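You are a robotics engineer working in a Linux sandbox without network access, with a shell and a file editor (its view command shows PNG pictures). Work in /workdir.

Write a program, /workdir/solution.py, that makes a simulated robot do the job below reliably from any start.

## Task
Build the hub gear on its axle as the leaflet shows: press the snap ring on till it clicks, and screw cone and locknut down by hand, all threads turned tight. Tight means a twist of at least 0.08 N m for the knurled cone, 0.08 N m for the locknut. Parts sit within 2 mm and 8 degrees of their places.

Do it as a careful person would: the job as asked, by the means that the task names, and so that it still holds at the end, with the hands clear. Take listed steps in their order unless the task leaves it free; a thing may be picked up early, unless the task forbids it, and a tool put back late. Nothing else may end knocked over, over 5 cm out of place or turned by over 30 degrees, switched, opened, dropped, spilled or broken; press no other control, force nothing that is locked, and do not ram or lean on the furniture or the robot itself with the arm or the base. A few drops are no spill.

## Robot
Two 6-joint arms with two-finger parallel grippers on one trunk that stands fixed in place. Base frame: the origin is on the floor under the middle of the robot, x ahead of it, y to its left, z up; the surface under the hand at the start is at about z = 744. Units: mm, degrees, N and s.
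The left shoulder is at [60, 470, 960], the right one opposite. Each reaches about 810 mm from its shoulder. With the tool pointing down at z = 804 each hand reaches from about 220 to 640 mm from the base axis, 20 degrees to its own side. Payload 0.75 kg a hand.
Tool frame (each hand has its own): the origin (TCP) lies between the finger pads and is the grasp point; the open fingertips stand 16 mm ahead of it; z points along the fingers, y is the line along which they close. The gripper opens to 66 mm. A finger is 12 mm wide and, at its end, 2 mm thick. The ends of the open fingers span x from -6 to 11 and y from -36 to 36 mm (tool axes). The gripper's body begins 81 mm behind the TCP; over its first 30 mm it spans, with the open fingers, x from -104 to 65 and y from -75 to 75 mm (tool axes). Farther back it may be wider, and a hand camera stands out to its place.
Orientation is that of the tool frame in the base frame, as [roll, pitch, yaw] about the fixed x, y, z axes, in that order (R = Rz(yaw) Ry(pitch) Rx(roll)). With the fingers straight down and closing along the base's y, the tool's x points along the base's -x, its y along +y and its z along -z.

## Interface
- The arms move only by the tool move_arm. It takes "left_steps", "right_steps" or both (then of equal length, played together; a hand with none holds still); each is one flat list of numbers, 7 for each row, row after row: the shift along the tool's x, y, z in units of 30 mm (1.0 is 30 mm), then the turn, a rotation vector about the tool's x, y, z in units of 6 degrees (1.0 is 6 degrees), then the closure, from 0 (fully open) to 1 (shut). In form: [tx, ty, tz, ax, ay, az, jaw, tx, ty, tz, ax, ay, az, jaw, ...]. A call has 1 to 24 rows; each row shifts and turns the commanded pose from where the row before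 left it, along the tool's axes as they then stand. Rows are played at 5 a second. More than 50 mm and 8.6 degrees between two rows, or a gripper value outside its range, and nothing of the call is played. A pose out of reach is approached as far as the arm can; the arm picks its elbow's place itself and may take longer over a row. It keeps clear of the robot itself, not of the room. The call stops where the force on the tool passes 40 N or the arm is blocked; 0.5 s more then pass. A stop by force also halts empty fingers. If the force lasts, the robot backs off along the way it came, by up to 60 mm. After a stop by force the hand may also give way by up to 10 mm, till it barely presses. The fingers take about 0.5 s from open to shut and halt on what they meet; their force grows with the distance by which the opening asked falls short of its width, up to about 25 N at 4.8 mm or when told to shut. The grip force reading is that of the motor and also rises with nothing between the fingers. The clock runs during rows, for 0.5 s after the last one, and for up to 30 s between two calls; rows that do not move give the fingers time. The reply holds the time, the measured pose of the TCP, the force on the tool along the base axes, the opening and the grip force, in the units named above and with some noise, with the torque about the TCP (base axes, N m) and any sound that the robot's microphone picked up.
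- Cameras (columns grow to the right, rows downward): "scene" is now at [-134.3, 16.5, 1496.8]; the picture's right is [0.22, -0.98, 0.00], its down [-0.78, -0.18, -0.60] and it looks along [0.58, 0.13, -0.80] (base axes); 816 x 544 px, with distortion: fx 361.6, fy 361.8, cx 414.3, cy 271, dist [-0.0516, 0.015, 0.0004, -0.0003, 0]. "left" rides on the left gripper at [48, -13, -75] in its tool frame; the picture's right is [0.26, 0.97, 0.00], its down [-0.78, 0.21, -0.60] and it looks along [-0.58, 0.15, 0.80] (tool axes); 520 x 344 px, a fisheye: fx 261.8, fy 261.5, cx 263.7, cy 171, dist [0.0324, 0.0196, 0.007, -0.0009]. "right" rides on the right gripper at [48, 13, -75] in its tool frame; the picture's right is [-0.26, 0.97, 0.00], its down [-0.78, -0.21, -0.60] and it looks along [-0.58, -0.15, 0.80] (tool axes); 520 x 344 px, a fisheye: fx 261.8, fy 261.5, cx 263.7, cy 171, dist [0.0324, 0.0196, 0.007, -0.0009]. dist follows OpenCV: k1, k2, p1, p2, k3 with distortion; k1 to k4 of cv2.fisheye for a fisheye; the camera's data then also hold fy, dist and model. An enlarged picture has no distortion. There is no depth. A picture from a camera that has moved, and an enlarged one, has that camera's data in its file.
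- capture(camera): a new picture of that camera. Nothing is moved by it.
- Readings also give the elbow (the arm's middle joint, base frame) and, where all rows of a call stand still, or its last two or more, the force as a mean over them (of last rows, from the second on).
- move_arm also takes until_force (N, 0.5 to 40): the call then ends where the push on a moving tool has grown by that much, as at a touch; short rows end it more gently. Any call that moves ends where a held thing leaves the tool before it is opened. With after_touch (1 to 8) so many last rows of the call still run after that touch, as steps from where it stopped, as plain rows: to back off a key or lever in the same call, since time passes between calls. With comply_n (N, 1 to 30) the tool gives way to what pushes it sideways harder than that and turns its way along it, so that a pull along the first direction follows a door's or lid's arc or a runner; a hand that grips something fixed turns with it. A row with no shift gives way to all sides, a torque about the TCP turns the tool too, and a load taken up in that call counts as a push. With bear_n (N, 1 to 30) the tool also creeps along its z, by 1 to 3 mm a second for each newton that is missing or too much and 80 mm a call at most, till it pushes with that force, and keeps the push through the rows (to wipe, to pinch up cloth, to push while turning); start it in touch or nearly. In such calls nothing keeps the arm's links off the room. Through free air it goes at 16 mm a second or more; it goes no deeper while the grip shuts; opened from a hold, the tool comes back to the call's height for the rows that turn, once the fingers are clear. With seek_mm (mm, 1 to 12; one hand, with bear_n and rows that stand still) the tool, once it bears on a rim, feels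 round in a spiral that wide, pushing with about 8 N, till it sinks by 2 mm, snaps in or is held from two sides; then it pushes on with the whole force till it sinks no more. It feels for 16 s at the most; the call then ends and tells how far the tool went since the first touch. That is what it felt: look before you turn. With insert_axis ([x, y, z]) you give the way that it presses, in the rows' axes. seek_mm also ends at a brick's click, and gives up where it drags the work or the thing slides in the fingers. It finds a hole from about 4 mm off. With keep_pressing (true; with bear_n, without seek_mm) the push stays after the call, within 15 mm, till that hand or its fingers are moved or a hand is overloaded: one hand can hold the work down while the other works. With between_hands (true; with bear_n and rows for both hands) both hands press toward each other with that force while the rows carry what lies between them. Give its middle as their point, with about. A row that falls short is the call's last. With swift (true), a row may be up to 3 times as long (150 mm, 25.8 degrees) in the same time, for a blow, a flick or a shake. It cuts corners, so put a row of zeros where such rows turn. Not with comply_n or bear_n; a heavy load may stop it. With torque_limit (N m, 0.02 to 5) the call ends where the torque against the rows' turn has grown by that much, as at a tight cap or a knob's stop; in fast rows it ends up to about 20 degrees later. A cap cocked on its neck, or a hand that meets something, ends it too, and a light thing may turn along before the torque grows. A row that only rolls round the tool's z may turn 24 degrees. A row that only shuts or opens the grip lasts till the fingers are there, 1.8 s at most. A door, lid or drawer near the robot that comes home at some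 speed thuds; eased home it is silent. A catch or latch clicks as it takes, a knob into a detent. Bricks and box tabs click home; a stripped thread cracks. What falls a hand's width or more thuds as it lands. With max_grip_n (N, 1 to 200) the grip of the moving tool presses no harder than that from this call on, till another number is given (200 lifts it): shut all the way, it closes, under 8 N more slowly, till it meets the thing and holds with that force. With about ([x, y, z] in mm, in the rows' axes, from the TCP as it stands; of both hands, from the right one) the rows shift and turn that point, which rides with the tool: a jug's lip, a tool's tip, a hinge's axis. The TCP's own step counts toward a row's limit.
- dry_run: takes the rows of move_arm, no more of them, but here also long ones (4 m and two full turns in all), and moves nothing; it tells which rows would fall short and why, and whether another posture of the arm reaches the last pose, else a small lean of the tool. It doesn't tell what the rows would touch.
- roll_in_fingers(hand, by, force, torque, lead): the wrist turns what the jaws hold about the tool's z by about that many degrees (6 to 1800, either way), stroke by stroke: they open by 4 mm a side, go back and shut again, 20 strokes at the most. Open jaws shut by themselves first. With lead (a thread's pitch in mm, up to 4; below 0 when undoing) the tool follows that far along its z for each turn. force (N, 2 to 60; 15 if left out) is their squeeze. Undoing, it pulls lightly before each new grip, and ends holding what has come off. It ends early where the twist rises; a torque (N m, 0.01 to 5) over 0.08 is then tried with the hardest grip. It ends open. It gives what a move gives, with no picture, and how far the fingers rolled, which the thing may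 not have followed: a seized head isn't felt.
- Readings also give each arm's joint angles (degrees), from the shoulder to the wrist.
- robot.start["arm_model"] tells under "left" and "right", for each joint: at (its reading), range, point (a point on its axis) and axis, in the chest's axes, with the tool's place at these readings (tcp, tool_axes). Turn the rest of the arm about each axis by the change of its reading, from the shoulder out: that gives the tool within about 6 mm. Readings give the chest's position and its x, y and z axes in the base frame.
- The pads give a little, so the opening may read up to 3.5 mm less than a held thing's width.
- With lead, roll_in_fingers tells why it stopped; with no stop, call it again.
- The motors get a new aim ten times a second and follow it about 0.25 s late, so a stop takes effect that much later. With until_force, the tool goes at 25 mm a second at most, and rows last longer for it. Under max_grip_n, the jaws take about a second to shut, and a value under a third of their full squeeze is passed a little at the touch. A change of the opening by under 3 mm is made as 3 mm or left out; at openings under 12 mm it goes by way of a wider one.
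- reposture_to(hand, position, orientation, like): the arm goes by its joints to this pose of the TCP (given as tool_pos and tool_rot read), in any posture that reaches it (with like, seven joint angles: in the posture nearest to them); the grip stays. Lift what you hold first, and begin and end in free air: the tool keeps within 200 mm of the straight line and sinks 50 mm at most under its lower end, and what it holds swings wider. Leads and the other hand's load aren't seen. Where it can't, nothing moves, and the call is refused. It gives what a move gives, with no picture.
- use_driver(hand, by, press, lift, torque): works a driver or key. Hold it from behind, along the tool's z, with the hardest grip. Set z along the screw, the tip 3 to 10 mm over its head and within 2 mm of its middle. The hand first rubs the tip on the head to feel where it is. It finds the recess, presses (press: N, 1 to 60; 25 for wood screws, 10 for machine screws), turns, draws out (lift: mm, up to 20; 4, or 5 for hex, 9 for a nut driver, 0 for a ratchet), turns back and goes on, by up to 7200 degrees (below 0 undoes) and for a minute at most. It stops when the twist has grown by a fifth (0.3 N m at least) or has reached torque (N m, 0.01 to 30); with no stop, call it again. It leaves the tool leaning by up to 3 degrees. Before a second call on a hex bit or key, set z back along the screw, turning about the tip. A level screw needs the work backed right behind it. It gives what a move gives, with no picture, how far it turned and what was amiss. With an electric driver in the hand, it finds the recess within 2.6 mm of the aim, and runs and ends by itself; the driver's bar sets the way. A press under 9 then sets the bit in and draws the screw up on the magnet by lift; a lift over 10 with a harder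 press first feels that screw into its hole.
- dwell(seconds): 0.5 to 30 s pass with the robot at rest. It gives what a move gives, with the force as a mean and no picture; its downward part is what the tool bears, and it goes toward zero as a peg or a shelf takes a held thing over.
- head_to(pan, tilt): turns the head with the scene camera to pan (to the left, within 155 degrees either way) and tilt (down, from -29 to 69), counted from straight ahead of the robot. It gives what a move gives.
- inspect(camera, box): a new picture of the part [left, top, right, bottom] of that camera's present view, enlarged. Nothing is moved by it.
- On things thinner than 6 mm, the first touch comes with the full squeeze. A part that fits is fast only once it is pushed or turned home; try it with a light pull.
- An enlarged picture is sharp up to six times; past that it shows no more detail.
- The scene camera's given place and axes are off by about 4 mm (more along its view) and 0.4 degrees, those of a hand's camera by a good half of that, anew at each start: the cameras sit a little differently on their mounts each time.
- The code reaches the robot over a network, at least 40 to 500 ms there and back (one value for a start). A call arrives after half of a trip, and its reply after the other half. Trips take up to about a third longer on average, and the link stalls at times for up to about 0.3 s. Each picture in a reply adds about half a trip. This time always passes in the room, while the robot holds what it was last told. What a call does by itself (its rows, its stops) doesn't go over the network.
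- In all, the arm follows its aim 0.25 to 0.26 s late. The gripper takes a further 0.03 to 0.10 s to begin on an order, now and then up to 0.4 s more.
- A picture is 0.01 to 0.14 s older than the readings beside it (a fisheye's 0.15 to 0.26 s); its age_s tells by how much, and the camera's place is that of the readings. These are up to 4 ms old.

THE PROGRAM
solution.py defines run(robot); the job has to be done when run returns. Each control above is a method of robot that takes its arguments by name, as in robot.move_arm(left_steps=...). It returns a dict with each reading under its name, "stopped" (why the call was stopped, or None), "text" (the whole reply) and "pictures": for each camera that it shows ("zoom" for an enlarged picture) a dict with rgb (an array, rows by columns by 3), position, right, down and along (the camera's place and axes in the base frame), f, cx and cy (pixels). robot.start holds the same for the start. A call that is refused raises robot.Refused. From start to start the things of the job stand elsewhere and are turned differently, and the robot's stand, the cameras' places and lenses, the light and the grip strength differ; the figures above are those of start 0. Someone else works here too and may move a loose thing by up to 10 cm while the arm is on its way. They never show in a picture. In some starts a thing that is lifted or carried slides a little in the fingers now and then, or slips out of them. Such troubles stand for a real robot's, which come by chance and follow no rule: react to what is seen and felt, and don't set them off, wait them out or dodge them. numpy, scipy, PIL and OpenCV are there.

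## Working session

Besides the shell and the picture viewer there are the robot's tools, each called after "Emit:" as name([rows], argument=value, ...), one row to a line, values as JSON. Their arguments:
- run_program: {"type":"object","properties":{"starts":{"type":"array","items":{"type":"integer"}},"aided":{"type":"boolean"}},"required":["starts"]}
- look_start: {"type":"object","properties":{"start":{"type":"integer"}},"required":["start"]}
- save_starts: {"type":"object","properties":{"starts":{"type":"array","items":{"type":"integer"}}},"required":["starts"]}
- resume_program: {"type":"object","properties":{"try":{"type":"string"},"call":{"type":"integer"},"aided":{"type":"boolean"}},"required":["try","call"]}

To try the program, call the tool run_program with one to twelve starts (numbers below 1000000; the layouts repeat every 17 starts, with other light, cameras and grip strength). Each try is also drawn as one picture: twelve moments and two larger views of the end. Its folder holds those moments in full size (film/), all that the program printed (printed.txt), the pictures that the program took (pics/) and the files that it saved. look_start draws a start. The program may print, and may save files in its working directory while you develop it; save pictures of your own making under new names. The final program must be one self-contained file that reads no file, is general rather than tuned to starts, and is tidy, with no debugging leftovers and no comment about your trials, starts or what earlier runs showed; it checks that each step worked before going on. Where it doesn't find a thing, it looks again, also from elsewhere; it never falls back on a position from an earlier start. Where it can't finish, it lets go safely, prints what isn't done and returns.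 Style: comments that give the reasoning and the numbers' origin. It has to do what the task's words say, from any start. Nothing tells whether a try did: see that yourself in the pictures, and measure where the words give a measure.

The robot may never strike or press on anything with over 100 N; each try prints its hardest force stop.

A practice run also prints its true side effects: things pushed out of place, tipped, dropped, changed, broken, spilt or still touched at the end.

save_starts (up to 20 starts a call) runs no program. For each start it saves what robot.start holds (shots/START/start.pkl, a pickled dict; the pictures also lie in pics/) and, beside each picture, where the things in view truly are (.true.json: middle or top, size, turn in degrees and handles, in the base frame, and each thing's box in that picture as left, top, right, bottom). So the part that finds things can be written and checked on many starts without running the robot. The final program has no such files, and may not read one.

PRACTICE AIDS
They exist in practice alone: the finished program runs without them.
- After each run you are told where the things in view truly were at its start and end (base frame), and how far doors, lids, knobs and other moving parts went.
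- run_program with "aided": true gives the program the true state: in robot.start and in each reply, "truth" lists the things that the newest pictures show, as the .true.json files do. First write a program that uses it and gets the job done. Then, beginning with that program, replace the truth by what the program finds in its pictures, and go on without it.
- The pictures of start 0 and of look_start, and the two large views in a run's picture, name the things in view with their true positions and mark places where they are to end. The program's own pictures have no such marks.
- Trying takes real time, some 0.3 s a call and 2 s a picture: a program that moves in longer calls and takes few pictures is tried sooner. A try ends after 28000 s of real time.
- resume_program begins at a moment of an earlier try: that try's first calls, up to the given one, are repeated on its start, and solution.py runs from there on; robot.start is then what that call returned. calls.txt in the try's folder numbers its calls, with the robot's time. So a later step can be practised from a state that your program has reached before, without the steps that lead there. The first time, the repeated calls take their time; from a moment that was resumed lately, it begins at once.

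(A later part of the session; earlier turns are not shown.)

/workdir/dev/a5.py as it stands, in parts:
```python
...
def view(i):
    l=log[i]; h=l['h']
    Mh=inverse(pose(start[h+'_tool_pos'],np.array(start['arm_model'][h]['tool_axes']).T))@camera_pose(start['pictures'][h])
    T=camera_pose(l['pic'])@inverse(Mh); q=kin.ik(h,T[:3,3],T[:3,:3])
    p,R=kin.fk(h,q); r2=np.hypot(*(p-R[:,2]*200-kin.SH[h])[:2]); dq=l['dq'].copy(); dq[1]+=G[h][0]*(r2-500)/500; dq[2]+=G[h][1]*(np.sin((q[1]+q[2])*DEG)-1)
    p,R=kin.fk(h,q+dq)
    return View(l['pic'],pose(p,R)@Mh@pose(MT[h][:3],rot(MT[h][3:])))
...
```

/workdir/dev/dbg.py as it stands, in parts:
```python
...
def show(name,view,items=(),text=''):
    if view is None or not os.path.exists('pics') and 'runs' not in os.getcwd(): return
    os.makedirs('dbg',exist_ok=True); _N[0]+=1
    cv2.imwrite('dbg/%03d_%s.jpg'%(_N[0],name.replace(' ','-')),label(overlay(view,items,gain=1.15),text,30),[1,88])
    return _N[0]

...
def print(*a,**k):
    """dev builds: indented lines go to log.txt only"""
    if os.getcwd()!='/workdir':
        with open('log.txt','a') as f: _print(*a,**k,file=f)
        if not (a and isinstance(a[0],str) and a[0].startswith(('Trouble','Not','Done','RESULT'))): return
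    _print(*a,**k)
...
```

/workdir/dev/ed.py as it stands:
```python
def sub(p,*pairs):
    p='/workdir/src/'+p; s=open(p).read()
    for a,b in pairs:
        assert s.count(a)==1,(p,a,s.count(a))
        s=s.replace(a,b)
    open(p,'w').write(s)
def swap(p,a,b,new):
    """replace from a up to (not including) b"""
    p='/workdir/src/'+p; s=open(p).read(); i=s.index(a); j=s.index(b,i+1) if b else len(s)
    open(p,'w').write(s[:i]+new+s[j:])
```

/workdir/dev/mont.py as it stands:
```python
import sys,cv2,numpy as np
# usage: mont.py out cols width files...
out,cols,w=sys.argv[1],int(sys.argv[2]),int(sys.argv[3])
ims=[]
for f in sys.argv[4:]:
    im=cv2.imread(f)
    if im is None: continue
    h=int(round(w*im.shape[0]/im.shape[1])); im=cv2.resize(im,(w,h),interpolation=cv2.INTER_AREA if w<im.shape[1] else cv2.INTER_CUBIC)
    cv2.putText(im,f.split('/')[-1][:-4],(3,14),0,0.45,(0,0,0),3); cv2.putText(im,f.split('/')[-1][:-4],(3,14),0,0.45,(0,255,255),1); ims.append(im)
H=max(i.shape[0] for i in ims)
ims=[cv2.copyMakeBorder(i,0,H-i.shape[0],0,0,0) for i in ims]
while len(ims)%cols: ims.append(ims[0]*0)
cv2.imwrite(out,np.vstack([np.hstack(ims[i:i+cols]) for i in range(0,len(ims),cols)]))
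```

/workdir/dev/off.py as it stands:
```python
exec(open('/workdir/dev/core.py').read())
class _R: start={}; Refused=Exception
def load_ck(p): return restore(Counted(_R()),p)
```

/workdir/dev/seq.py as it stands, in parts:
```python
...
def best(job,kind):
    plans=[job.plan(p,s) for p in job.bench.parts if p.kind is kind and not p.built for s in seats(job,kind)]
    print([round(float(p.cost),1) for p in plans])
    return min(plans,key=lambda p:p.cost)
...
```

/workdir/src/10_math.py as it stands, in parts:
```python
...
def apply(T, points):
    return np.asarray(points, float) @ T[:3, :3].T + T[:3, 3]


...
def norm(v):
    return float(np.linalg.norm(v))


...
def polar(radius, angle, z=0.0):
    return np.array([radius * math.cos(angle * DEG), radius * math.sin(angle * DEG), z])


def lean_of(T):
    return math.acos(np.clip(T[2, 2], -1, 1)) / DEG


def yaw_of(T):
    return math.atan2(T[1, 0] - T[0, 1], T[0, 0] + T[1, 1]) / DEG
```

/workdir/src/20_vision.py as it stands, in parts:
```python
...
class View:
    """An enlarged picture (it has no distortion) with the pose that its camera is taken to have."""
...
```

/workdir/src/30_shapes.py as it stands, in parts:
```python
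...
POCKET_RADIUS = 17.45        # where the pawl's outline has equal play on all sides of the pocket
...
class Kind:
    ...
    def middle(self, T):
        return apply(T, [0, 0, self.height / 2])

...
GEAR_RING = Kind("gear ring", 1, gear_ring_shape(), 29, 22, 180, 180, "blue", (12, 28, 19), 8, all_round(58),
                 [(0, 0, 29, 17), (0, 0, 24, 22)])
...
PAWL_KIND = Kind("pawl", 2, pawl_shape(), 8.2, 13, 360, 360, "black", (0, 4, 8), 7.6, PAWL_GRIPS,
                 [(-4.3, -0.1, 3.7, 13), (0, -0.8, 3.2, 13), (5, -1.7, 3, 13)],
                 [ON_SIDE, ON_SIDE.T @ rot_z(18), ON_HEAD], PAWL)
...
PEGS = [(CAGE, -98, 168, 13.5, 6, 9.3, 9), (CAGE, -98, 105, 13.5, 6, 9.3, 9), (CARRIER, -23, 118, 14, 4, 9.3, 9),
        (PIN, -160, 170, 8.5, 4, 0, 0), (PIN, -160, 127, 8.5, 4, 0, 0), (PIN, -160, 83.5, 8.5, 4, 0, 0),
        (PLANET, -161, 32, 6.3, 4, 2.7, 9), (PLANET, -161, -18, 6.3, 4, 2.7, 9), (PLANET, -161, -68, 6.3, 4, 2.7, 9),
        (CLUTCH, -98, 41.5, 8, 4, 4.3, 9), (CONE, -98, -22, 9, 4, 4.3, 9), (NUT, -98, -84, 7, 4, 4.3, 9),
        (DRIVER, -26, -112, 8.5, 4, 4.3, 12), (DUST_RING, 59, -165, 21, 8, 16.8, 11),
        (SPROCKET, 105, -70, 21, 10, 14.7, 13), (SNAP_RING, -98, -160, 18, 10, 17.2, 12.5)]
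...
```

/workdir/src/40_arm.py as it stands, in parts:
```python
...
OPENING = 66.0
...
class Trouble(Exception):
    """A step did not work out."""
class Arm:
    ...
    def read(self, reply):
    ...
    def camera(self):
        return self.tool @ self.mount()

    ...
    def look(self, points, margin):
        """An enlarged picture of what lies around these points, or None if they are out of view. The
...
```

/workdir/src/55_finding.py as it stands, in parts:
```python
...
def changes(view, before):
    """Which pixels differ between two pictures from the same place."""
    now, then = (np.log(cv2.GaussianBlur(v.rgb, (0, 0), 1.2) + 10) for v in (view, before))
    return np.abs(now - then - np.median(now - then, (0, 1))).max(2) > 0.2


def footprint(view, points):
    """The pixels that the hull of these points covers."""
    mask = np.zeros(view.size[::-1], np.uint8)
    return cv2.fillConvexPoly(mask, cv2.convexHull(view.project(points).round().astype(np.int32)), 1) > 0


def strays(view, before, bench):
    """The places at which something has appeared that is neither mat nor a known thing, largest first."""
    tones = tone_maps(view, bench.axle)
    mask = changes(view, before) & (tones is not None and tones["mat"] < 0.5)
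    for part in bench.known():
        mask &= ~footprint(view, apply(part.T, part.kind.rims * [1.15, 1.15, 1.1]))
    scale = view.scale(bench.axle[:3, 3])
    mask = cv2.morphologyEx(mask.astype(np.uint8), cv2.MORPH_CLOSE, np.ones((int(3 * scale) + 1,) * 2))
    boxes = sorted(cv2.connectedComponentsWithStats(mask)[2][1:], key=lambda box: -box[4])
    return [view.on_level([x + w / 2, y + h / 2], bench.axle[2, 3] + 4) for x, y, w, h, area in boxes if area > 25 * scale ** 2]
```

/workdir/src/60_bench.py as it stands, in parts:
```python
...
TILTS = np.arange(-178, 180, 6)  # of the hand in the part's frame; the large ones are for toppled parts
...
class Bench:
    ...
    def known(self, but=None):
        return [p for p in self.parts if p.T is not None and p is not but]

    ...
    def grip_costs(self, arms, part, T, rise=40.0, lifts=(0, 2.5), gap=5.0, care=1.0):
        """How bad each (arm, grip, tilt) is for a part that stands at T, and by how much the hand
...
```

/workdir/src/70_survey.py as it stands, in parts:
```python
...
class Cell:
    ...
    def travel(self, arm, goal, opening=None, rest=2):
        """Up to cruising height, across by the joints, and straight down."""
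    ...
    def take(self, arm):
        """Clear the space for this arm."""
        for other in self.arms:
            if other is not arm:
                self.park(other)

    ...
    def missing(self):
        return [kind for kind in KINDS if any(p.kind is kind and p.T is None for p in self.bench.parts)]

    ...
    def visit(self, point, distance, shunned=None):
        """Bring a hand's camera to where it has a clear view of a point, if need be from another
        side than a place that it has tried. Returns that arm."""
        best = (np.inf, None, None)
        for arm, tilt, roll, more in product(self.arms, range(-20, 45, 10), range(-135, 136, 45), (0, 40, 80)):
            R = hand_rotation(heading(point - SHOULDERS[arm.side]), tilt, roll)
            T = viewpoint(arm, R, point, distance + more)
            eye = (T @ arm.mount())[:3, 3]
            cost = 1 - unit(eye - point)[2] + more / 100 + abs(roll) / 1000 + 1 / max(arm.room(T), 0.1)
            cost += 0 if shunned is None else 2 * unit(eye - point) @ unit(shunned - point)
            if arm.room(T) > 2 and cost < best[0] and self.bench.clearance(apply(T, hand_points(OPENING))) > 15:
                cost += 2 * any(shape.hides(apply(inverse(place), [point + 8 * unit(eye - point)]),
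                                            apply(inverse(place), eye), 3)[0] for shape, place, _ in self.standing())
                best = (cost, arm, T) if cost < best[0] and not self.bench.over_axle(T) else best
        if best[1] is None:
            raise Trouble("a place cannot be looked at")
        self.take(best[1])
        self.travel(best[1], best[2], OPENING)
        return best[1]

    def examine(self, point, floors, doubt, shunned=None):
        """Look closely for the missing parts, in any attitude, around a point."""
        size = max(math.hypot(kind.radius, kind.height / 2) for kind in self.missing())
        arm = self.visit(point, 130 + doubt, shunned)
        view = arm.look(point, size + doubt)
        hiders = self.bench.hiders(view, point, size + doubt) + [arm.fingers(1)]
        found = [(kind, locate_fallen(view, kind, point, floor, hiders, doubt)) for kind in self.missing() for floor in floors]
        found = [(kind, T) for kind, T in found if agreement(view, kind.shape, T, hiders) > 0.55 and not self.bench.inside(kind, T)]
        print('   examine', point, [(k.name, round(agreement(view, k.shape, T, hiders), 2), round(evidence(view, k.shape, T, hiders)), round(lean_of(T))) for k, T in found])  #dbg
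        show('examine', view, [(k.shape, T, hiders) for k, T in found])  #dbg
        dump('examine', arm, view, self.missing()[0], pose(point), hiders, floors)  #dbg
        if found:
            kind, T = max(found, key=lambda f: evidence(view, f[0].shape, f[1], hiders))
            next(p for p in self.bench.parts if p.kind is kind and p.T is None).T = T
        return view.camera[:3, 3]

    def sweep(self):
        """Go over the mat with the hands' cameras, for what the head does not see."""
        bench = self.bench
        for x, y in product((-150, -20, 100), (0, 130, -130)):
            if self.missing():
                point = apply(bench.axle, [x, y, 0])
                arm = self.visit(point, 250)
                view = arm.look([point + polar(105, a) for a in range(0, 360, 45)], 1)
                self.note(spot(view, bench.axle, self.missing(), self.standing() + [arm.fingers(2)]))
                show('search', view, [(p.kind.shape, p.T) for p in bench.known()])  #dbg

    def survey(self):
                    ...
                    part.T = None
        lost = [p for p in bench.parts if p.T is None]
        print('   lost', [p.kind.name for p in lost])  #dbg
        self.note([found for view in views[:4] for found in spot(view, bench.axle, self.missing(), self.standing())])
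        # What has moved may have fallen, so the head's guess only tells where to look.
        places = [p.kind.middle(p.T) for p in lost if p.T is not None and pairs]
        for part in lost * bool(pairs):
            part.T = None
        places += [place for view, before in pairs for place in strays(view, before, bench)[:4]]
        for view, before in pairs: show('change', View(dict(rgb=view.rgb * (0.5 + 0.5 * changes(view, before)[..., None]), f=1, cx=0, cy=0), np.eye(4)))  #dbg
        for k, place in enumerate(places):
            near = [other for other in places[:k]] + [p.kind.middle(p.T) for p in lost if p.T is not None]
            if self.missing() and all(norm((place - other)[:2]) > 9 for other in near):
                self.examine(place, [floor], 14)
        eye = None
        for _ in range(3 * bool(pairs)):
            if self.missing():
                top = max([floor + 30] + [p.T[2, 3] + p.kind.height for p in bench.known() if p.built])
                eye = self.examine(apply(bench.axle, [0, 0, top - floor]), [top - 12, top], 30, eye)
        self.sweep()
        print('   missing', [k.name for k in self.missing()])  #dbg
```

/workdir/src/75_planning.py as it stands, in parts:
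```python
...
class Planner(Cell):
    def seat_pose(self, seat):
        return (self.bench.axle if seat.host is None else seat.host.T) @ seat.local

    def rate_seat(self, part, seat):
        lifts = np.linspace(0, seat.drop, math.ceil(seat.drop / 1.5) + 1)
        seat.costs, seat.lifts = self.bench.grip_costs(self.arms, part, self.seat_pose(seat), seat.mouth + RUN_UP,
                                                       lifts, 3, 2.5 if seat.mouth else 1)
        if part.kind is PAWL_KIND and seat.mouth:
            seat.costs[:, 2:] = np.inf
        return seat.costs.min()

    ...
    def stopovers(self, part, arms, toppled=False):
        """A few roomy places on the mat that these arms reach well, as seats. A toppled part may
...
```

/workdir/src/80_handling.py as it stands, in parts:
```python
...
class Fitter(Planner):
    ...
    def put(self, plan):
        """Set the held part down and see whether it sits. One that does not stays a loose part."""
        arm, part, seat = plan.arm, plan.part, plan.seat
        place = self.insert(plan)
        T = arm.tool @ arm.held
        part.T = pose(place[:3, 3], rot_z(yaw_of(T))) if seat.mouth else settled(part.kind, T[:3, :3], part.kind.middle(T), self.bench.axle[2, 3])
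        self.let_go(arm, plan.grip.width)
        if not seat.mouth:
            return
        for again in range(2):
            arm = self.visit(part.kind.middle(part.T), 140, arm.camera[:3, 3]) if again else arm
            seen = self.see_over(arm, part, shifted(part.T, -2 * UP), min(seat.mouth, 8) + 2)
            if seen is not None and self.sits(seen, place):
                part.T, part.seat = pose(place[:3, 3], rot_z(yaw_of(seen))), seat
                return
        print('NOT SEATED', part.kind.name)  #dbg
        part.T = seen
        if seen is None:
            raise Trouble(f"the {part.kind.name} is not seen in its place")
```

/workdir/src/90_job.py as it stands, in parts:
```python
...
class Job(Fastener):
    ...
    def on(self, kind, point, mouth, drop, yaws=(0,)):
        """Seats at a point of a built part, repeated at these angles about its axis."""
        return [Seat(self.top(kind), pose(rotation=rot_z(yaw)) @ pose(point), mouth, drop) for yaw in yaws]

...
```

```bash
cd /workdir; awk '/choose three-lug/{p=1} /choose snap/{p=0} p' runs/049_start39/log.txt | cut -c1-220 | head -120
```

```text
  choose three-lug sprocket direct 5.8 pick 1.8 seat 3.8 lean 0
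    loose three-lug sprocket score 0.92 lean 0 [ 0.56  0.47 -0.71] [ 592.56 -143.74  755.19]
  pick three-lug sprocket right cost 5.8 b 125 tilt 20 turn 240 lift 0.0 slope 0
    approach [0.8 0.2 1.9] [0.5 0.  0.8] [-0.3 -0.1 -0.4] [0.4 0.4 0.6] elbow 59 [0.14 0.14 1.  ]
    shut: miss [0.12 0.56 0.59] 
    shut: width 55.4 of 57
    held three-lug sprocket score 0.90 w 55.4 [ 0.07  0.19 -0.19 -0.32 -0.06  0.17]
    held three-lug sprocket score 0.84 w 55.4 [ 0.02  0.01 -0.   -0.02  0.04  0.01]
    built sprocket driver score 0.74 [  0.01   0.3   -1.51  -0.29  -1.09 121.21]
    approach [-0.4  0.5  0.4] [0.6 0.  0.6] [ 0.7 -0.7  0.5] [0.6 0.4 1.7] elbow 75 [0.02 0.14 1.  ]
    sink 8:0.0 3:3.7 [0.98 1.21]
    attempt 0: above 7.0 lift 0.0 mouth 7
    held three-lug sprocket score 0.83 w 55.4 [ 0.03 -0.   -0.08 -0.01  2.55  0.1 ]
    built sprocket driver score 0.71 [ -0.66  -0.18  -0.73  -0.23  -0.41 120.44]
    approach [ 0.1 -0.   1. ] [ 0.2 -0.9  0.9] [-0.3 -0.1 -0. ] [1.  0.9 0.9] elbow 77 [0.04 0.14 1.  ]
    sink 7:0.0 2:4.1 [1.67 2.54]
    attempt 1: above 6.4 lift 0.0 mouth 7
    held three-lug sprocket score 0.82 w 55.4 [ 0.04  0.02 -0.09 -0.03  1.39  0.04]
    built sprocket driver score 0.73 [ -0.1    0.35  -1.41  -0.06  -1.11 121.28]
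    approach [0.2 0.5 1.3] [ 0.2 -0.2 -0.2] [ 0.2  0.6 -0.2] [ 0.6 -0.1  1.7] elbow 79 [0.05 0.14 1.  ]
    sink 8:0.0 3:4.3 [2.67 1.69]
    attempt 2: above 7.4 lift 0.0 mouth 7
    held three-lug sprocket score 0.80 w 55.4 [ 0.02 -0.01 -0.02  0.    1.45  0.06]
    built sprocket driver score 0.74 [ -0.13   0.54  -1.25  -0.05  -1.05 121.37]
    approach [ 0.6 -0.4  0.3] [0.  0.3 0.8] [ 0.  -0.3 -0.7] [0.4 0.8 1.5] elbow 81 [0.06 0.14 1.  ]
    sink 7:0.0 3:4.3 [0.75 2.08]
    attempt 3: above 7.3 lift 0.0 mouth 7
    held three-lug sprocket score 0.78 w 55.4 [ 0.02 -0.   -0.06  0.01  1.07  0.04]
    built sprocket driver score 0.75 [ -0.26   0.35  -1.38  -0.01  -0.96 121.41]
    approach [-0.6  0.2 -0.2] [0.8 0.1 0.2] [0.3 0.6 1. ] [1.2 0.7 1.5] elbow 82 [0.06 0.14 1.  ]
    sink 8:0.0 3:3.9 1:5.8 [2.53 1.59]
    attempt 4: above 6.8 lift 0.0 mouth 7
    held three-lug sprocket score 0.78 w 55.4 [ 0.07  0.   -0.18  0.05  3.27  0.05]
    built sprocket driver score 0.71 [ -0.64  -0.36  -0.86   0.07  -0.08 121.11]
    approach [ 1.  -0.1  1.2] [-0.1 -0.1 -0.6] [-0.2  1.  -0.3] [ 0.6 -0.5  1. ] elbow 85 [0.08 0.14 1.  ]
    sink 7:0.0 2:4.5 1:5.5 [2.02 1.88]
    attempt 5: above 6.5 lift 0.0 mouth 7
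    held three-lug sprocket score 0.79 w 55.4 [ 0.03 -0.   -0.11  0.03  2.01  0.02]
    built sprocket driver score 0.72 [ -0.47  -0.24  -0.6    0.02  -0.18 121.5 ]
    approach [-0.6 -1.2 -0.7] [ 0.3 -0.6  0.4] [-0.   0.5  0.7] [0.5 1.  0.6] elbow 88 [0.1  0.14 1.  ]
    sink 7:0.0 2:4.4 0:5.8 [0.13 1.24]
    attempt 6: above 6.3 lift 0.0 mouth 7
    held three-lug sprocket score 0.81 w 55.4 [-0.01 -0.01  0.    0.06 -0.21  0.02]
    built sprocket driver score 0.73 [ -0.71  -0.2   -0.56  -0.03  -0.27 121.51]
    approach [ 0.7 -0.5 -0.1] [-0.4  0.5  0.8] [-0.1  0.  -0.3] [0.1 0.9 0.6] elbow 87 [0.1  0.14 1.  ]
    sink 7:0.0 2:4.6 1:5.8 [2.27 3.56]
    attempt 7: above 6.5 lift 0.0 mouth 7
    held three-lug sprocket score 0.80 w 55.4 [ 0.01  0.   -0.03  0.01  0.62  0.01]
    built sprocket driver score 0.73 [ -0.51  -0.28  -0.86   0.07  -0.33 121.84]
    approach [-0.1 -0.5 -0.2] [ 0.3  0.5 -0.3] [-0.1  0.9  0.4] [0.2 0.4 0.9] elbow 89 [0.1  0.14 1.  ]
    sink 7:0.0 2:4.1 -1:7.3 [0.45 1.05]
    attempt 8: above 6.3 lift 0.0 mouth 7
    held three-lug sprocket score 0.79 w 55.4 [-0.01  0.   -0.02  0.01 -0.38  0.  ]
    built sprocket driver score 0.72 [ -0.53   0.1   -0.65   0.01  -0.31 121.96]
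    approach [ 0.3 -0.2 -0.2] [-0.1  0.4  0.7] [0.3 0.4 0. ] [0.4 0.7 0.8] elbow 87 [0.1  0.14 1.  ]
    sink 7:0.0 2:4.3 -1:7.2 [3.61 1.91]
    attempt 9: above 6.2 lift 0.0 mouth 7
    held three-lug sprocket score 0.80 w 55.4 [-0.   -0.01 -0.09  0.06  2.15  0.05]
    built sprocket driver score 0.71 [ -0.58   0.    -0.62   0.01  -0.38 122.2 ]
Trouble: the three-lug sprocket has tipped in the fingers.
== checkpoint t_964 call 964
    held three-lug sprocket score 0.83 w 55.4 [ 0.19  0.01 -0.07 -0.06  0.06  0.01]
    approach [-0.3 -0.6 -1.5] [ 0.4 -0.  -0.3] [ 0.4 -0.3  0.2] [ 0.2 -0.4  1.7] elbow 111 [0.22 0.14 1.  ]
    sink 2:0.0 -2:4.1 [ 0.72 -0.43]
    attempt 0: above 1.6 lift 0.0 mouth 0
   lost ['three-lug sprocket']
   found three-lug sprocket 1.19 [-148.64 -119.01   -0.16] 0 0
   examine [ 338.34 -195.69  747.38] [('three-lug sprocket', 0.93, 291, 0)]
   missing []
  choose three-lug sprocket direct 6.2 pick 2.1 seat 4.0 lean 0
    loose three-lug sprocket score 0.93 lean 0 [ 0.3   0.41 -0.11] [ 339.42 -196.79  745.01]
  pick three-lug sprocket right cost 6.3 b 346 tilt -4 turn 240 lift 2.0 slope 0
    approach [-0.7  0.6 -1.1] [-0.3 -0.3  0.2] [-0.3 -0.1  0.4] [0.6 0.3 2.3] elbow 109 [0.22 0.14 1.  ]
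    shut: miss [0.26 0.6  0.83] grounded
    shut: width 55.7 of 57
    held three-lug sprocket score 0.92 w 55.7 [-0.12  0.07  0.09 -0.07 -0.07  0.04]
    held three-lug sprocket score 0.86 w 55.7 [-0.1   0.01 -0.03 -0.    0.02  0.01]
    built sprocket driver score 0.80 [  0.09   0.36  -0.24   0.07  -0.13 122.14]
    approach [-0.2  1.7  0.2] [0.2 0.3 0.6] [-0.7  0.3  0.1] [-0.2  0.1  0.1] elbow 49 [-0.07  0.14  1.  ]
    sink 4:0.0 -0:0.1 [ 0.42 -0.05]
    attempt 0: above -0.2 lift 2.0 mouth 7
    held three-lug sprocket score 0.87 w 55.7 [-0.04 -0.    0.06 -0.01 -0.36  0.01]
    check three-lug sprocket score 0.88 [ 0.37 -0.15  1.07 -0.13 -0.09 -0.01]
== checkpoint 17_1025 call 1025
```

```bash
cd /workdir; grep -n "STOPPED" -A24 runs/049_start42/log.txt | cut -c1-200 | head -40; ls runs/049_start42/dbg | grep -n -E "change|examine" | head -14
```

```text
290:STOPPED stopped in row 12 (right hand): the held thing left the tool; the commanded pose is now the measured one time_s: 973.4
291-left_tool_pos: [302.2, 429.2, 1015.2]
292-left_tool_rot: [-179.1, 1.8, -178.0]
293-left_ft_force: [-0.3, -0.8, 0.7]
294-left_torque: [-0.03, 0.0, -0.03]
295-left_gripper_width: 66.1
296-left_finger_force: 0.1
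297-left_joint angles: [9.1, -22.1, 0.0, 120.7, 0.5, 79.5, 11.0]
298-left_elbow: [3.0, 479.1, 1260.0]
299-rig
300-Trouble: the right arm was stopped: stopped in row 12 (right hand): the held thing left the tool; the commanded pose is now the measured one.
301-== checkpoint t_722 call 722
302-   lost ['three-lug sprocket']
303-   examine [ 416.04 -130.61  749.76] []
304-   examine [ 524.34 -170.83  749.76] []
305-   examine [ 366.82 -113.35  749.76] []
306-   examine [390.78 -12.12 749.76] []
307-   examine [322.51  37.21 749.76] []
308-   examine [ 472.99 -291.24  749.76] []
309-   examine [ 593.32 -747.11  749.76] []
310-Trouble: a place cannot be looked at.
311-== checkpoint t_764 call 764
312-   lost ['three-lug sprocket']
313-   examine [ 416.04 -130.61  749.76] []
314-   examine [ 524.34 -170.83  749.76] []
131:131_change.jpg
132:132_change.jpg
133:133_change.jpg
134:134_change.jpg
135:135_change.jpg
136:136_examine.jpg
137:137_examine.jpg
138:138_examine.jpg
139:139_examine.jpg
140:140_examine.jpg
141:141_examine.jpg
142:142_examine.jpg
143:143_change.jpg
144:144_change.jpg
```

```bash
cd /workdir; d=runs/049_start42/dbg; python3 dev/mont.py /tmp/m.png 4 480 $d/13[1-9]_*.jpg $d/14[0-1]_*.jpg
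```

```text
(no output)
```

View /tmp/m.png

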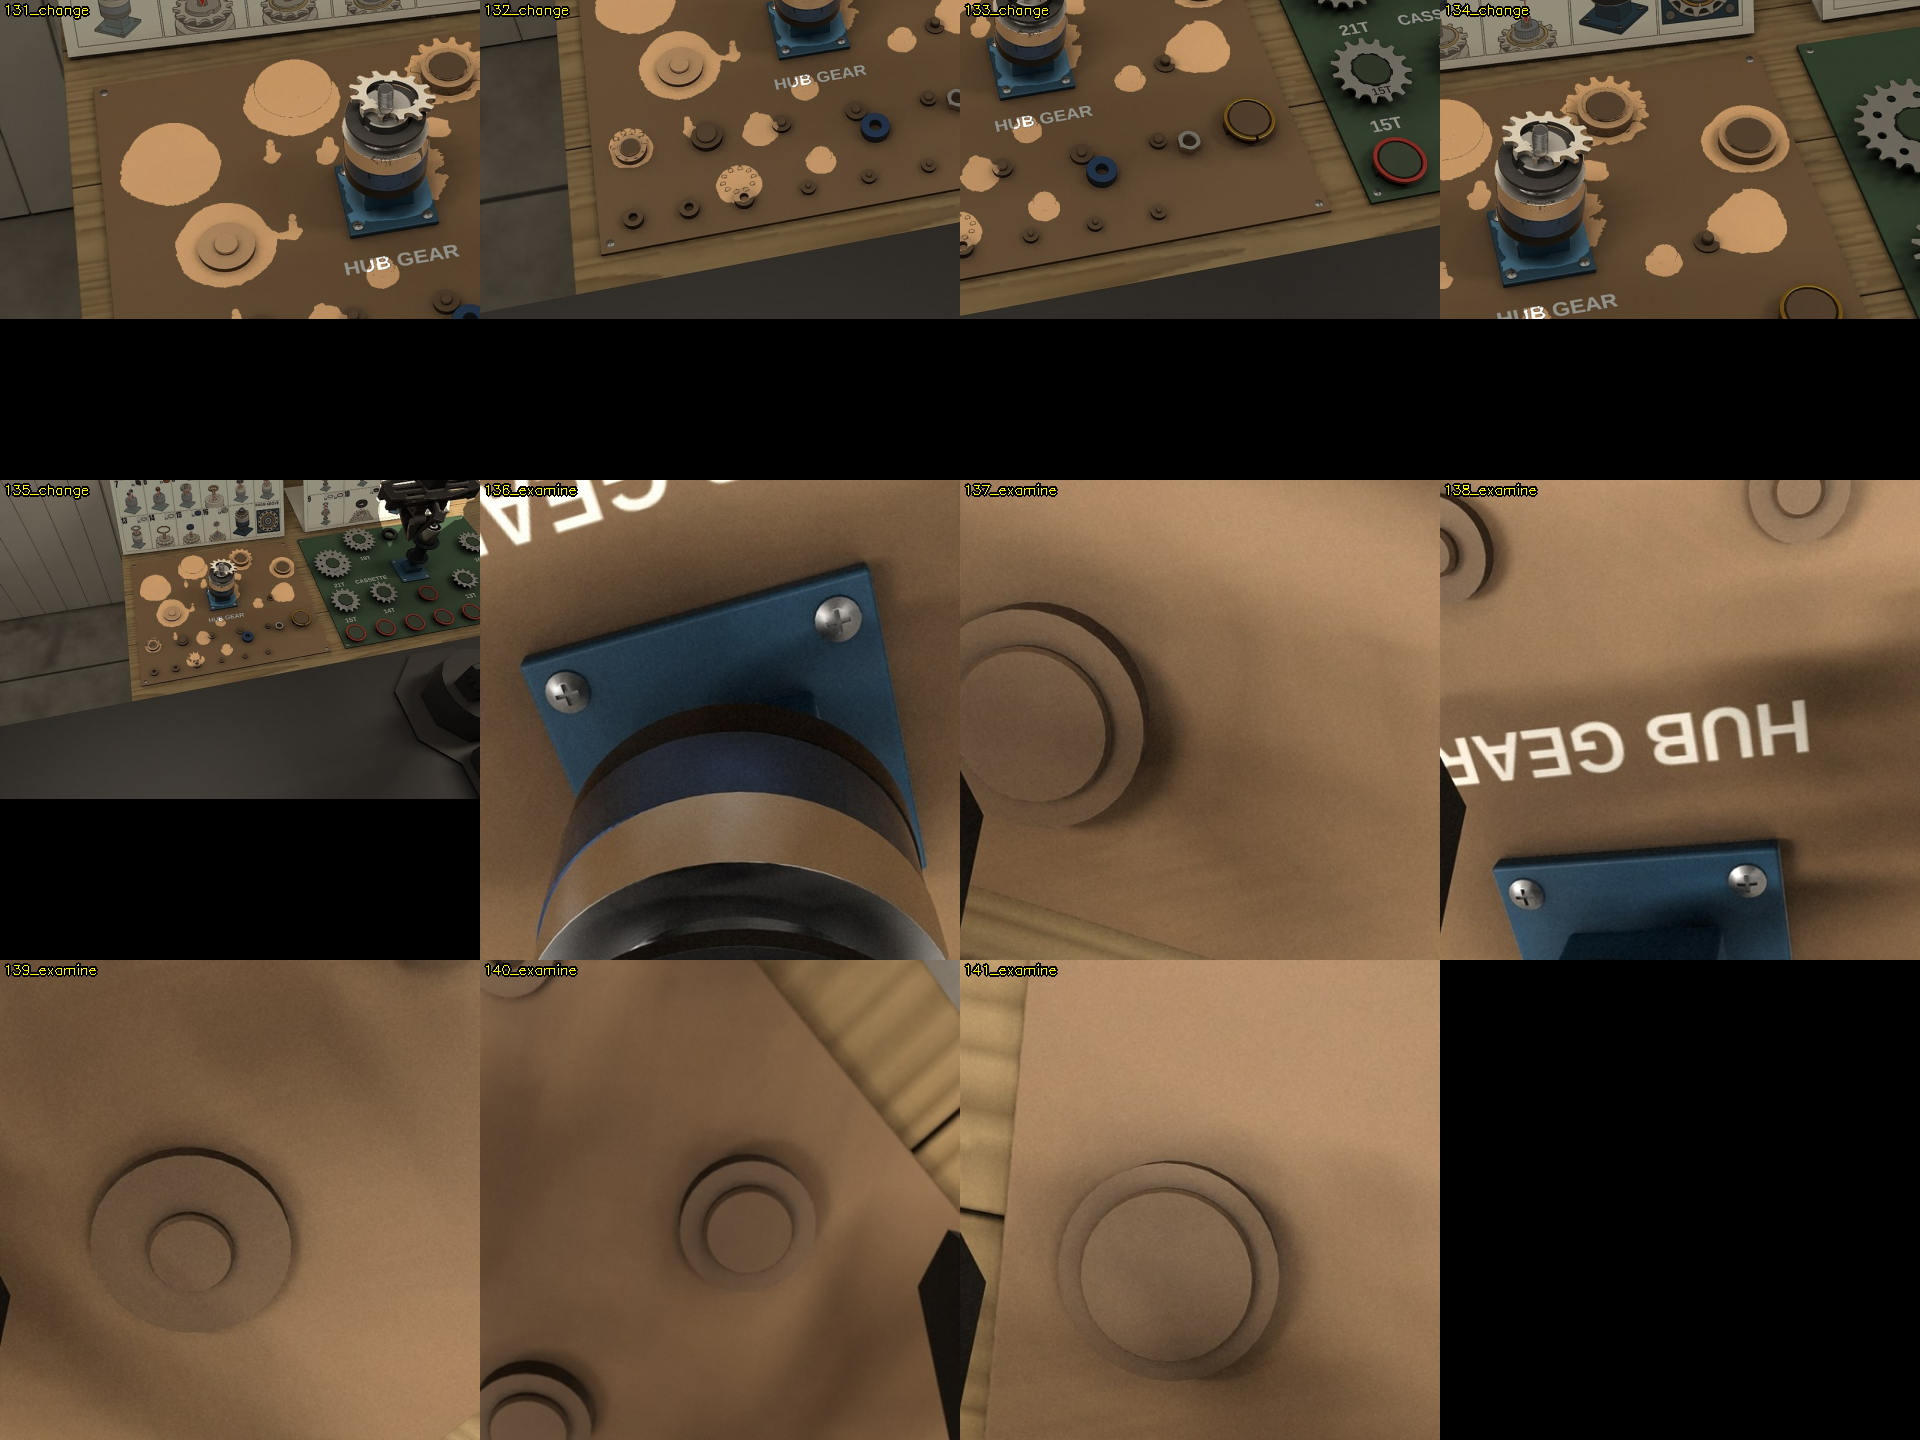

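```bash
cd /workdir; cp -r src src_bak_049; cat > /tmp/e.py <<'E'
exec(open('/workdir/dev/ed.py').read())
sub('55_finding.py',
('''    for part in bench.known():
        mask &= ~footprint(view, apply(part.T, part.kind.rims * [1.15, 1.15, 1.1]))
''','''    things = [apply(part.T, part.kind.rims * [1.15, 1.15, 1.1]) for part in bench.known()]
    things += [apply(bench.axle, [[x, y, z] + polar(radius + 1, a) for a in range(0, 360, 30) for z in (0, max(seat, top))])
               for _, x, y, radius, seat, _, top in PEGS]
    for points in things:
        mask &= ~footprint(view, points)
'''))
swap('70_survey.py','''        places += [place for view''','''        self.sweep()''','''        for view, before in pairs: show('change', View(dict(rgb=view.rgb * (0.5 + 0.5 * changes(view, before)[..., None]), f=1, cx=0, cy=0), np.eye(4)))  #dbg
        # The hub is a likely place, as parts are held over it the longest; it hides its far side.
        top = max([floor + 30] + [p.T[2, 3] + p.kind.height for p in bench.known() if p.built])
        hub, eye = [apply(bench.axle, [0, 0, top - floor])] * bool(pairs), None
        places += hub + [place for view, before in pairs for place in strays(view, before, bench)[:4]] + hub * 2
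        for k, place in enumerate(places):
            near = places[:k] + [p.kind.middle(p.T) for p in lost if p.T is not None]
            if self.missing() and place is hub[0]:
                eye = self.examine(place, [top - 12, top], 30, eye)
            elif self.missing() and all(norm(place - other) > 11 for other in near):
                self.examine(place, [floor], 14)
''')
sub('70_survey.py',
('''        side than a place that it has tried. Returns that arm."""''','''        side than a place that it has tried. Returns that arm, or None if the point is too far off."""'''),
('''        if best[1] is None:
            raise Trouble("a place cannot be looked at")
        self.take(best[1])
        self.travel(best[1], best[2], OPENING)
        return best[1]''','''        if best[1] is not None:
            self.take(best[1])
            self.travel(best[1], best[2], OPENING)
        return best[1]'''),
('''        view = arm.look(point, size + doubt)
''','''        view = arm and arm.look(point, size + doubt)
        if view is None:
            return None
'''),
('''            if self.missing():
                point = apply(bench.axle, [x, y, 0])
                arm = self.visit(point, 250)
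                view''','''            point = apply(bench.axle, [x, y, 0])
            arm = self.missing() and self.visit(point, 250)
            if arm:
                view'''))
sub('80_handling.py',
('''arm = self.visit(part.kind.middle(part.T), 140, arm.camera[:3, 3]) if again else arm''','''arm = again and self.visit(part.kind.middle(part.T), 140, arm.camera[:3, 3]) or arm'''))
E
python3 /tmp/e.py; sed -n '/def survey/,$p' src/70_survey.py; grep -n "choose pawl" -B3 -A70 runs/049_start37/log.txt | cut -c1-200 | head -130
```

```text
    def survey(self):
        """Find the parts that are missing or have moved: first from the head, then with the hands."""
        bench, floor = self.bench, self.bench.axle[2, 3]
        for arm in self.arms:
            self.park(arm)
        boxes = [(x - 20, y, 122, 142) for x, y in rectangle(85, 105)] + [(-20, 0, 300, 450)]
        views = [self.scene_view(apply(bench.axle, [[x + a, y + b, 5] for a, b in rectangle(*half)])) for x, y, *half in boxes]
        pairs, self.first_views = list(zip(views, self.first_views)), self.first_views or views
        for view, before in pairs[:4]:
            changed = changes(view, before)
            for part in bench.known():
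                patch = changed[footprint(view, apply(part.T, part.kind.rims))]
                if not part.built and patch.size > 40 and patch.mean() > 0.25:
                    part.T = None
        lost = [p for p in bench.parts if p.T is None]
        print('   lost', [p.kind.name for p in lost])  #dbg
        self.note([found for view in views[:4] for found in spot(view, bench.axle, self.missing(), self.standing())])
        # What has moved may have fallen, so the head's guess only tells where to look.
        places = [p.kind.middle(p.T) for p in lost if p.T is not None and pairs]
        for part in lost * bool(pairs):
            part.T = None
        for view, before in pairs: show('change', View(dict(rgb=view.rgb * (0.5 + 0.5 * changes(view, before)[..., None]), f=1, cx=0, cy=0), np.eye(4)))  #dbg
        # The hub is a likely place, as parts are held over it the longest; it hides its far side.
        top = max([floor + 30] + [p.T[2, 3] + p.kind.height for p in bench.known() if p.built])
        hub, eye = [apply(bench.axle, [0, 0, top - floor])] * bool(pairs), None
        places += hub + [place for view, before in pairs for place in strays(view, before, bench)[:4]] + hub * 2
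        for k, place in enumerate(places):
            near = places[:k] + [p.kind.middle(p.T) for p in lost if p.T is not None]
            if self.missing() and place is hub[0]:
                eye = self.examine(place, [top - 12, top], 30, eye)
            elif self.missing() and all(norm(place - other) > 11 for other in near):
                self.examine(place, [floor], 14)
        self.sweep()
        print('   missing', [k.name for k in self.missing()])  #dbg


310-    held gear ring score 0.82 w 57.6 [-0.02  0.01  0.02 -0.03 -0.03 -0.02]
311-    check gear ring score 0.86 [-0.84 -1.22  1.07  0.24  0.09 -0.49]
312-== checkpoint 09_835 call 835
313:  choose pawl direct 2.7 pick 0.8 seat 1.7 lean 0
314-    loose pawl score 0.93 lean 0 [ 0.01 -0.58 -0.66] [ 384.77 -281.73  744.42]
315-  pick pawl right cost 2.7 b 270 tilt 8 turn 0 lift 1.0 slope 0
316-    approach [0.9 1.3 1.2] [ 1.3 -0.2  0. ] [ 0.4 -0.1  0.4] [-0.  1. -0.] elbow 116 [0.22 0.14 1.  ]
317-    shut: miss [-0.57  0.83 -0.03] 
318-    shut: width 13.8 of 14.95
319-    held pawl score 0.74 w 13.8 [-0.15  0.09  0.99  0.16  0.06  0.09]
320-    held pawl score 0.80 w 13.8 [ 0.01 -0.02  0.21 -0.09  0.14  0.05]
321-    built gear ring score 0.78 [ -0.79  -1.27  -0.71   0.07  -0.28 179.8 ]
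322-    approach [-0.8  0.4  0.6] [-0.3 -0.1  0.8] [0.8 0.6 0.6] [ 0.6 -0.2  0. ] elbow 60 [0.01 0.14 1.  ]
323-    sink 3:0.0 -0:-0.5 [0.59 0.29]
324-    attempt 0: above -0.8 lift 1.0 mouth 5
325-    held pawl score 0.64 w 13.8 [-0.17 -0.06  0.03  0.36 -0.67  0.21]
326-    check pawl score 0.79 [ 1.46  1.5   2.65 -0.87  0.22 -0.48]
327-== checkpoint 10_867 call 867
328:  choose pawl direct inf pick 7.9 seat 2.6 lean 0
329-    loose pawl score 0.84 lean 1 [ 0.59  1.48 -0.03] [561.13 -75.44 745.05]
330-  pick pawl right cost 13.0 b 90 tilt 20 turn 0 lift 1.0 slope 22
331-    redo [2.7 0.4 2.9] [ 0.1  1.  -1.4] [1.2 0.9 2.8]
332-    redo [2.  1.  5.1] [-0.8  1.6 -1.5] [-3.2 -0.8 -3.6]
333-    approach [2.6 0.3 6.3] [0.7 0.7 1.7] [ 0.7 -0.3 -0.7] [-0.4  0.5 -0.4] elbow 43 [0.06 0.14 1.  ]
334-    shut: miss [-0.61  0.07 -0.41] 
335-    shut: width 14.7 of 16
336-    held pawl score 0.23 w 13.4 [ 0.4  -1.86  4.65  3.29 -3.61  6.57]
337-Trouble: the pawl does not lie in the hand as it should.
338-== checkpoint t_887 call 887
339-    held pawl score 0.36 w 13.4 [ -2.83  -0.11   2.21   0.53 -13.43  12.66]
340-    approach [ 1.1 -0.3  1.7] [ 0.5 -0.   1.3] [-0.9 -0.1 -0.6] [-0.2 -0.  -0.8] elbow 107 [0.22 0.14 1.  ]
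341-    sink -1:0.0 -2:1.2 [-0.18 -0.15]
342-    attempt 0: above -1.3 lift 0.0 mouth 0
343-   lost ['pawl']
344-   examine [ 528.78 -132.04  749.09] []
345-   examine [497.35 -14.69 749.09] []
346-   examine [428.17 -26.89 749.09] []
347-   examine [ 362.12 -310.59  749.09] [('pawl', 0.83, 88, 90)]
348-   missing []
349:  choose pawl direct inf pick 4.7 seat 2.6 lean 90
350-Trouble: no hand can take the pawl to its place.
351-== checkpoint t_932 call 932
352-   lost ['pawl']
353-   examine [ 529.29 -132.14  749.09] []
354-   examine [497.32 -14.87 749.09] []
355-   examine [428.17 -26.89 749.09] []
356-   examine [ 362.12 -310.59  749.09] [('pawl', 0.84, 93, 90)]
357-   missing []
358:  choose pawl direct inf pick 4.7 seat 2.6 lean 90
359-Trouble: no hand can take the pawl to its place.
360-== checkpoint t_963 call 963
361-   lost ['pawl']
362-   examine [ 529.22 -132.52  749.09] []
363-   examine [497.08 -14.84 749.09] []
364-   examine [428.17 -26.89 749.09] []
365-   examine [ 362.12 -310.59  749.09] [('pawl', 0.83, 89, 90)]
366-   missing []
367:  choose pawl direct inf pick 4.7 seat 2.6 lean 90
368-Trouble: no hand can take the pawl to its place.
369-== checkpoint t_994 call 994
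370-   lost ['pawl']
371-   examine [ 528.71 -132.42  749.09] []
372-   examine [497.15 -14.47 749.09] []
373-   examine [428.17 -26.89 749.09] []
374-   examine [ 362.12 -310.59  749.09] [('pawl', 0.8, 91, 89)]
375-   missing []
376:  choose pawl direct inf pick 4.2 seat 2.6 lean 89
377-    loose pawl score 0.78 lean 97 [ 4.37 -0.08 -1.56] [ 365.35 -319.31  752.14]
378-== checkpoint 10_1029 call 1029
379:  choose pawl direct inf pick 2.5 seat 2.6 lean 97
380-Trouble: no hand can take the pawl to its place.
381-== checkpoint t_1029 call 1029
382-   lost ['pawl']
383-   examine [ 528.97 -132.47  749.09] []
384-   examine [496.87 -14.63 749.09] []
385-   examine [428.17 -26.89 749.09] []
386-   examine [ 362.12 -310.59  749.09] [('pawl', 0.85, 88, 90)]
387-   missing []
388:  choose pawl direct inf pick 4.6 seat 2.6 lean 90
389-Trouble: no hand can take the pawl to its place.
390-== checkpoint t_1060 call 1060
391-   lost ['pawl']
392-   examine [ 529.22 -132.52  749.09] []
393-   examine [497.11 -14.66 749.09] []
394-   examine [428.17 -26.89 749.09] []
395-   examine [ 362.12 -310.59  749.09] [('pawl', 0.83, 92, 90)]
396-   missing []
397:  choose pawl direct inf pick 4.7 seat 2.6 lean 90
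398-Trouble: no hand can take the pawl to its place.
399-== checkpoint t_1091 call 1091
400-   lost ['pawl']
401-   examine [ 525.04 -133.72  749.09] []
402-   examine [496.87 -14.63 749.09] []
403-   examine [428.17 -26.89 749.09] []
404-   examine [ 362.12 -310.59  749.09] [('pawl', 0.84, 97, 90)]
405-   missing []
406:  choose pawl direct inf pick 4.7 seat 2.6 lean 90
407-Trouble: no hand can take the pawl to its place.
408-== checkpoint t_1122 call 1122
409-   lost ['pawl']
410-   examine [ 528.97 -132.47  749.09] []
411-   examine [497.11 -14.66 749.09] []
412-   examine [428.17 -26.89 749.09] []
413-   examine [ 361.93 -311.64  749.09] [('pawl', 0.84, 95, 90)]
414-   missing []
415:  choose pawl direct inf pick 4.7 seat 2.6 lean 90
416-Trouble: no hand can take the pawl to its place.
417-== checkpoint t_1153 call 1153
418-Not done: the pawl could not be fitted, so this and all later steps of the leaflet are left.
```

```bash
cd /workdir; cat dev/core.py; cat > dev/p10.py <<'E'
exec(open('/workdir/dev/off.py').read())
import time
job=load_ck('runs/049_start37/ck/t_932.pkl')
part=[p for p in job.bench.parts if p.kind is PAWL_KIND and not p.built][0]
print(part.T, job.bench.axle)
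seats=job.on(GEAR_RING, [0, POCKET_RADIUS, 17], 5, 1, (0, 180))
for s in seats:
    print('seat',job.seat_pose(s)[:3,3],job.rate_seat(part,s))
    for a in range(2):
        for g in range(2): print(a,g,[(int(t),round(float(c),1)) for t,c in zip(TILTS,s.costs[a,g]) if c<np.inf])
c,l=job.bench.grip_costs(job.arms,part,part.T)
for a in range(2):
    for g in range(8): print('pick',a,g,[(int(t),round(float(x),1)) for t,x in zip(TILTS,c[a,g]) if x<np.inf])
t=time.time()
st=job.stopovers(part,[job.arms[1]],True); print(len(st),time.time()-t)
for s in st:
    T=job.seat_pose(s)
    if lean_of(T)<10:
        print(T[:3,3].round(),round(yaw_of(T)),[ (g,int(TILTS[np.isfinite(s.costs[:,g]).any(0)].min()),int(TILTS[np.isfinite(s.costs[:,g]).any(0)].max())) for g in range(2) if np.isfinite(s.costs[:,g]).any()])
E
python3 dev/p10.py | cut -c1-330
```

```text
import glob,os
for _f in sorted(glob.glob('/workdir/src/[0-9]*.py'))+['/workdir/dev/dbg.py']:
    exec(compile(open(_f).read(),_f,'exec'))
[[   0.94   -0.29    0.15  363.06]
 [  -0.15    0.04    0.99 -319.4 ]
 [  -0.3    -0.96   -0.    744.91]
 [   0.      0.      0.      1.  ]] [[   1.      0.01    0.    533.75]
 [  -0.01    1.      0.   -132.84]
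 [   0.      0.      1.    745.09]
 [   0.      0.      0.      1.  ]]
seat [ 515.52 -133.95  806.39] inf
0 0 []
0 1 []
1 0 []
1 1 []
seat [ 550.42 -134.36  806.37] 2.5716740550740256
0 0 []
0 1 []
1 0 [(2, 5.8), (8, 4.3), (14, 3.8), (20, 3.7), (26, 3.9), (32, 5.1), (38, 6.9)]
1 1 [(-40, 7.9), (-34, 5.6), (-28, 2.9), (-22, 2.6), (-16, 2.6), (-10, 2.8), (-4, 3.5)]
pick 0 0 []
pick 0 1 []
pick 0 2 []
pick 0 3 []
pick 0 4 []
pick 0 5 []
pick 0 6 []
pick 0 7 []
pick 1 0 [(80, 6.5), (86, 5.4), (92, 5.1), (98, 5.9), (104, 7.9)]
pick 1 1 [(-100, 6.3), (-94, 5.3), (-88, 5.2), (-82, 6.0), (-76, 8.3)]
pick 1 2 []
pick 1 3 []
pick 1 4 [(68, 8.0), (74, 5.8), (80, 5.0), (86, 4.8), (92, 5.6), (98, 7.3)]
pick 1 5 [(80, 8.4), (86, 5.9), (92, 5.0), (98, 4.7), (104, 5.3), (110, 6.6)]
pick 1 6 [(-112, 7.4), (-106, 5.6), (-100, 4.8), (-94, 4.8), (-88, 5.5), (-82, 7.2)]
pick 1 7 [(-100, 8.5), (-94, 5.9), (-88, 5.0), (-82, 4.8), (-76, 5.4), (-70, 7.0)]
140 10.252562522888184
[ 363. -314.  745.] 0 [(0, -46, 38), (1, -34, 50)]
[ 363. -314.  745.] 30 [(0, -46, 38), (1, -34, 50)]
[ 363. -314.  745.] 60 [(0, -46, 38), (1, -34, 50)]
[ 363. -314.  745.] 90 [(0, -40, 14), (1, -46, 44)]
[ 363. -314.  745.] 120 [(1, -34, 14)]
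[ 363. -314.  745.] 150 [(0, -34, 50), (1, -46, 38)]
[ 363. -314.  745.] 180 [(0, -34, 50), (1, -46, 38)]
[ 363. -314.  745.] -150 [(0, -34, 50), (1, -46, 38)]
[ 363. -314.  745.] -120 [(0, -34, 50), (1, -46, 38)]
[ 363. -314.  745.] -90 [(0, -46, 44), (1, -40, 14)]
[ 363. -314.  745.] -60 [(0, -34, 14)]
[ 363. -314.  745.] -30 [(0, -46, 38), (1, -34, 50)]
[ 364. -258.  745.] 0 [(0, -40, 38), (1, -34, 50)]
[ 364. -258.  745.] 30 [(0, -46, 38), (1, -34, 50)]
[ 364. -258.  745.] 60 [(0, -46, 50), (1, -46, 50)]
[ 364. -258.  745.] 90 [(0, -46, 50), (1, -34, 50)]
[ 364. -258.  745.] 120 [(1, -34, 14)]
[ 364. -258.  745.] 150 [(0, -34, 50), (1, -40, 38)]
[ 364. -258.  745.] 180 [(0, -34, 50), (1, -40, 38)]
[ 364. -258.  745.] -150 [(0, -34, 50), (1, -46, 38)]
[ 364. -258.  745.] -120 [(0, -46, 50), (1, -46, 50)]
[ 364. -258.  745.] -90 [(0, -34, 50), (1, -40, 50)]
[ 364. -258.  745.] -60 [(0, -34, 14)]
[ 364. -258.  745.] -30 [(0, -40, 38), (1, -34, 50)]
[ 496. -315.  745.] 0 [(0, -28, 38), (1, -34, 38)]
[ 496. -315.  745.] 30 [(0, -46, 38), (1, -34, 50)]
[ 496. -315.  745.] 60 [(0, -46, 38), (1, -34, 50)]
[ 496. -315.  745.] 90 [(0, -46, 2), (1, -34, 50)]
[ 496. -315.  745.] 120 [(0, -22, 32), (1, -28, 20)]
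[ 496. -315.  745.] 150 [(0, -34, 38), (1, -40, 38)]
[ 496. -315.  745.] 180 [(0, -34, 38), (1, -28, 38)]
[ 496. -315.  745.] -150 [(0, -34, 50), (1, -46, 38)]
[ 496. -315.  745.] -120 [(0, -34, 50), (1, -46, 38)]
[ 496. -315.  745.] -90 [(0, -34, 50), (1, -46, 2)]
[ 496. -315.  745.] -60 [(0, -34, 20), (1, -22, 32)]
[ 496. -315.  745.] -30 [(0, -40, 38), (1, -34, 38)]
[ 407. -182.  745.] 0 [(0, -40, 44), (1, -46, 50)]
[ 407. -182.  745.] 30 [(0, -46, 44), (1, -46, 50)]
[ 407. -182.  745.] 60 [(0, -46, 38), (1, -40, 50)]
[ 407. -182.  745.] 90 [(0, -46, 32), (1, -22, 50)]
[ 407. -182.  745.] 120 [(0, -46, -22), (1, -4, 50)]
[ 407. -182.  745.] 150 [(0, -46, 38), (1, -34, 44)]
[ 407. -182.  745.] 180 [(0, -46, 50), (1, -40, 44)]
[ 407. -182.  745.] -150 [(0, -46, 50), (1, -46, 44)]
[ 407. -182.  745.] -120 [(0, -40, 50), (1, -46, 38)]
[ 407. -182.  745.] -90 [(0, -22, 50), (1, -46, 32)]
[ 407. -182.  745.] -60 [(0, -4, 50), (1, -46, -22)]
[ 407. -182.  745.] -30 [(0, -34, 44), (1, -46, 38)]
[ 413. -245.  745.] 0 [(0, -40, 50), (1, -34, 50)]
[ 413. -245.  745.] 30 [(0, -46, 50), (1, -34, 50)]
[ 413. -245.  745.] 60 [(0, -46, 50), (1, -46, 50)]
[ 413. -245.  745.] 90 [(0, -46, 38), (1, -46, 50)]
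[ 413. -245.  745.] 120 [(1, -16, 20)]
[ 413. -245.  745.] 150 [(0, -34, 50), (1, -22, 44)]
[ 413. -245.  745.] 180 [(0, -34, 50), (1, -40, 50)]
[ 413. -245.  745.] -150 [(0, -34, 50), (1, -46, 50)]
[ 413. -245.  745.] -120 [(0, -46, 50), (1, -46, 50)]
[ 413. -245.  745.] -90 [(0, -46, 50), (1, -46, 38)]
[ 413. -245.  745.] -60 [(0, -16, 14)]
[ 413. -245.  745.] -30 [(0, -22, 44), (1, -34, 50)]
```

```bash
cd /workdir; d=runs/049_start37/dbg; ls $d | grep -i pawl | head -12; f=$(ls $d/*pawl*.jpg | sed -n 5,8p); python3 dev/mont.py /tmp/m.png 4 480 $f; sed -n '/def hand_rotation/,/^$/p' src/10_math.py
```

```text
135_far-pawl.jpg
136_held-pawl.jpg
137_held-pawl.jpg
139_held-pawl.jpg
140_check-pawl.jpg
141_far-pawl.jpg
142_held-pawl.jpg
143_held-pawl.jpg
180_far-pawl.jpg
```

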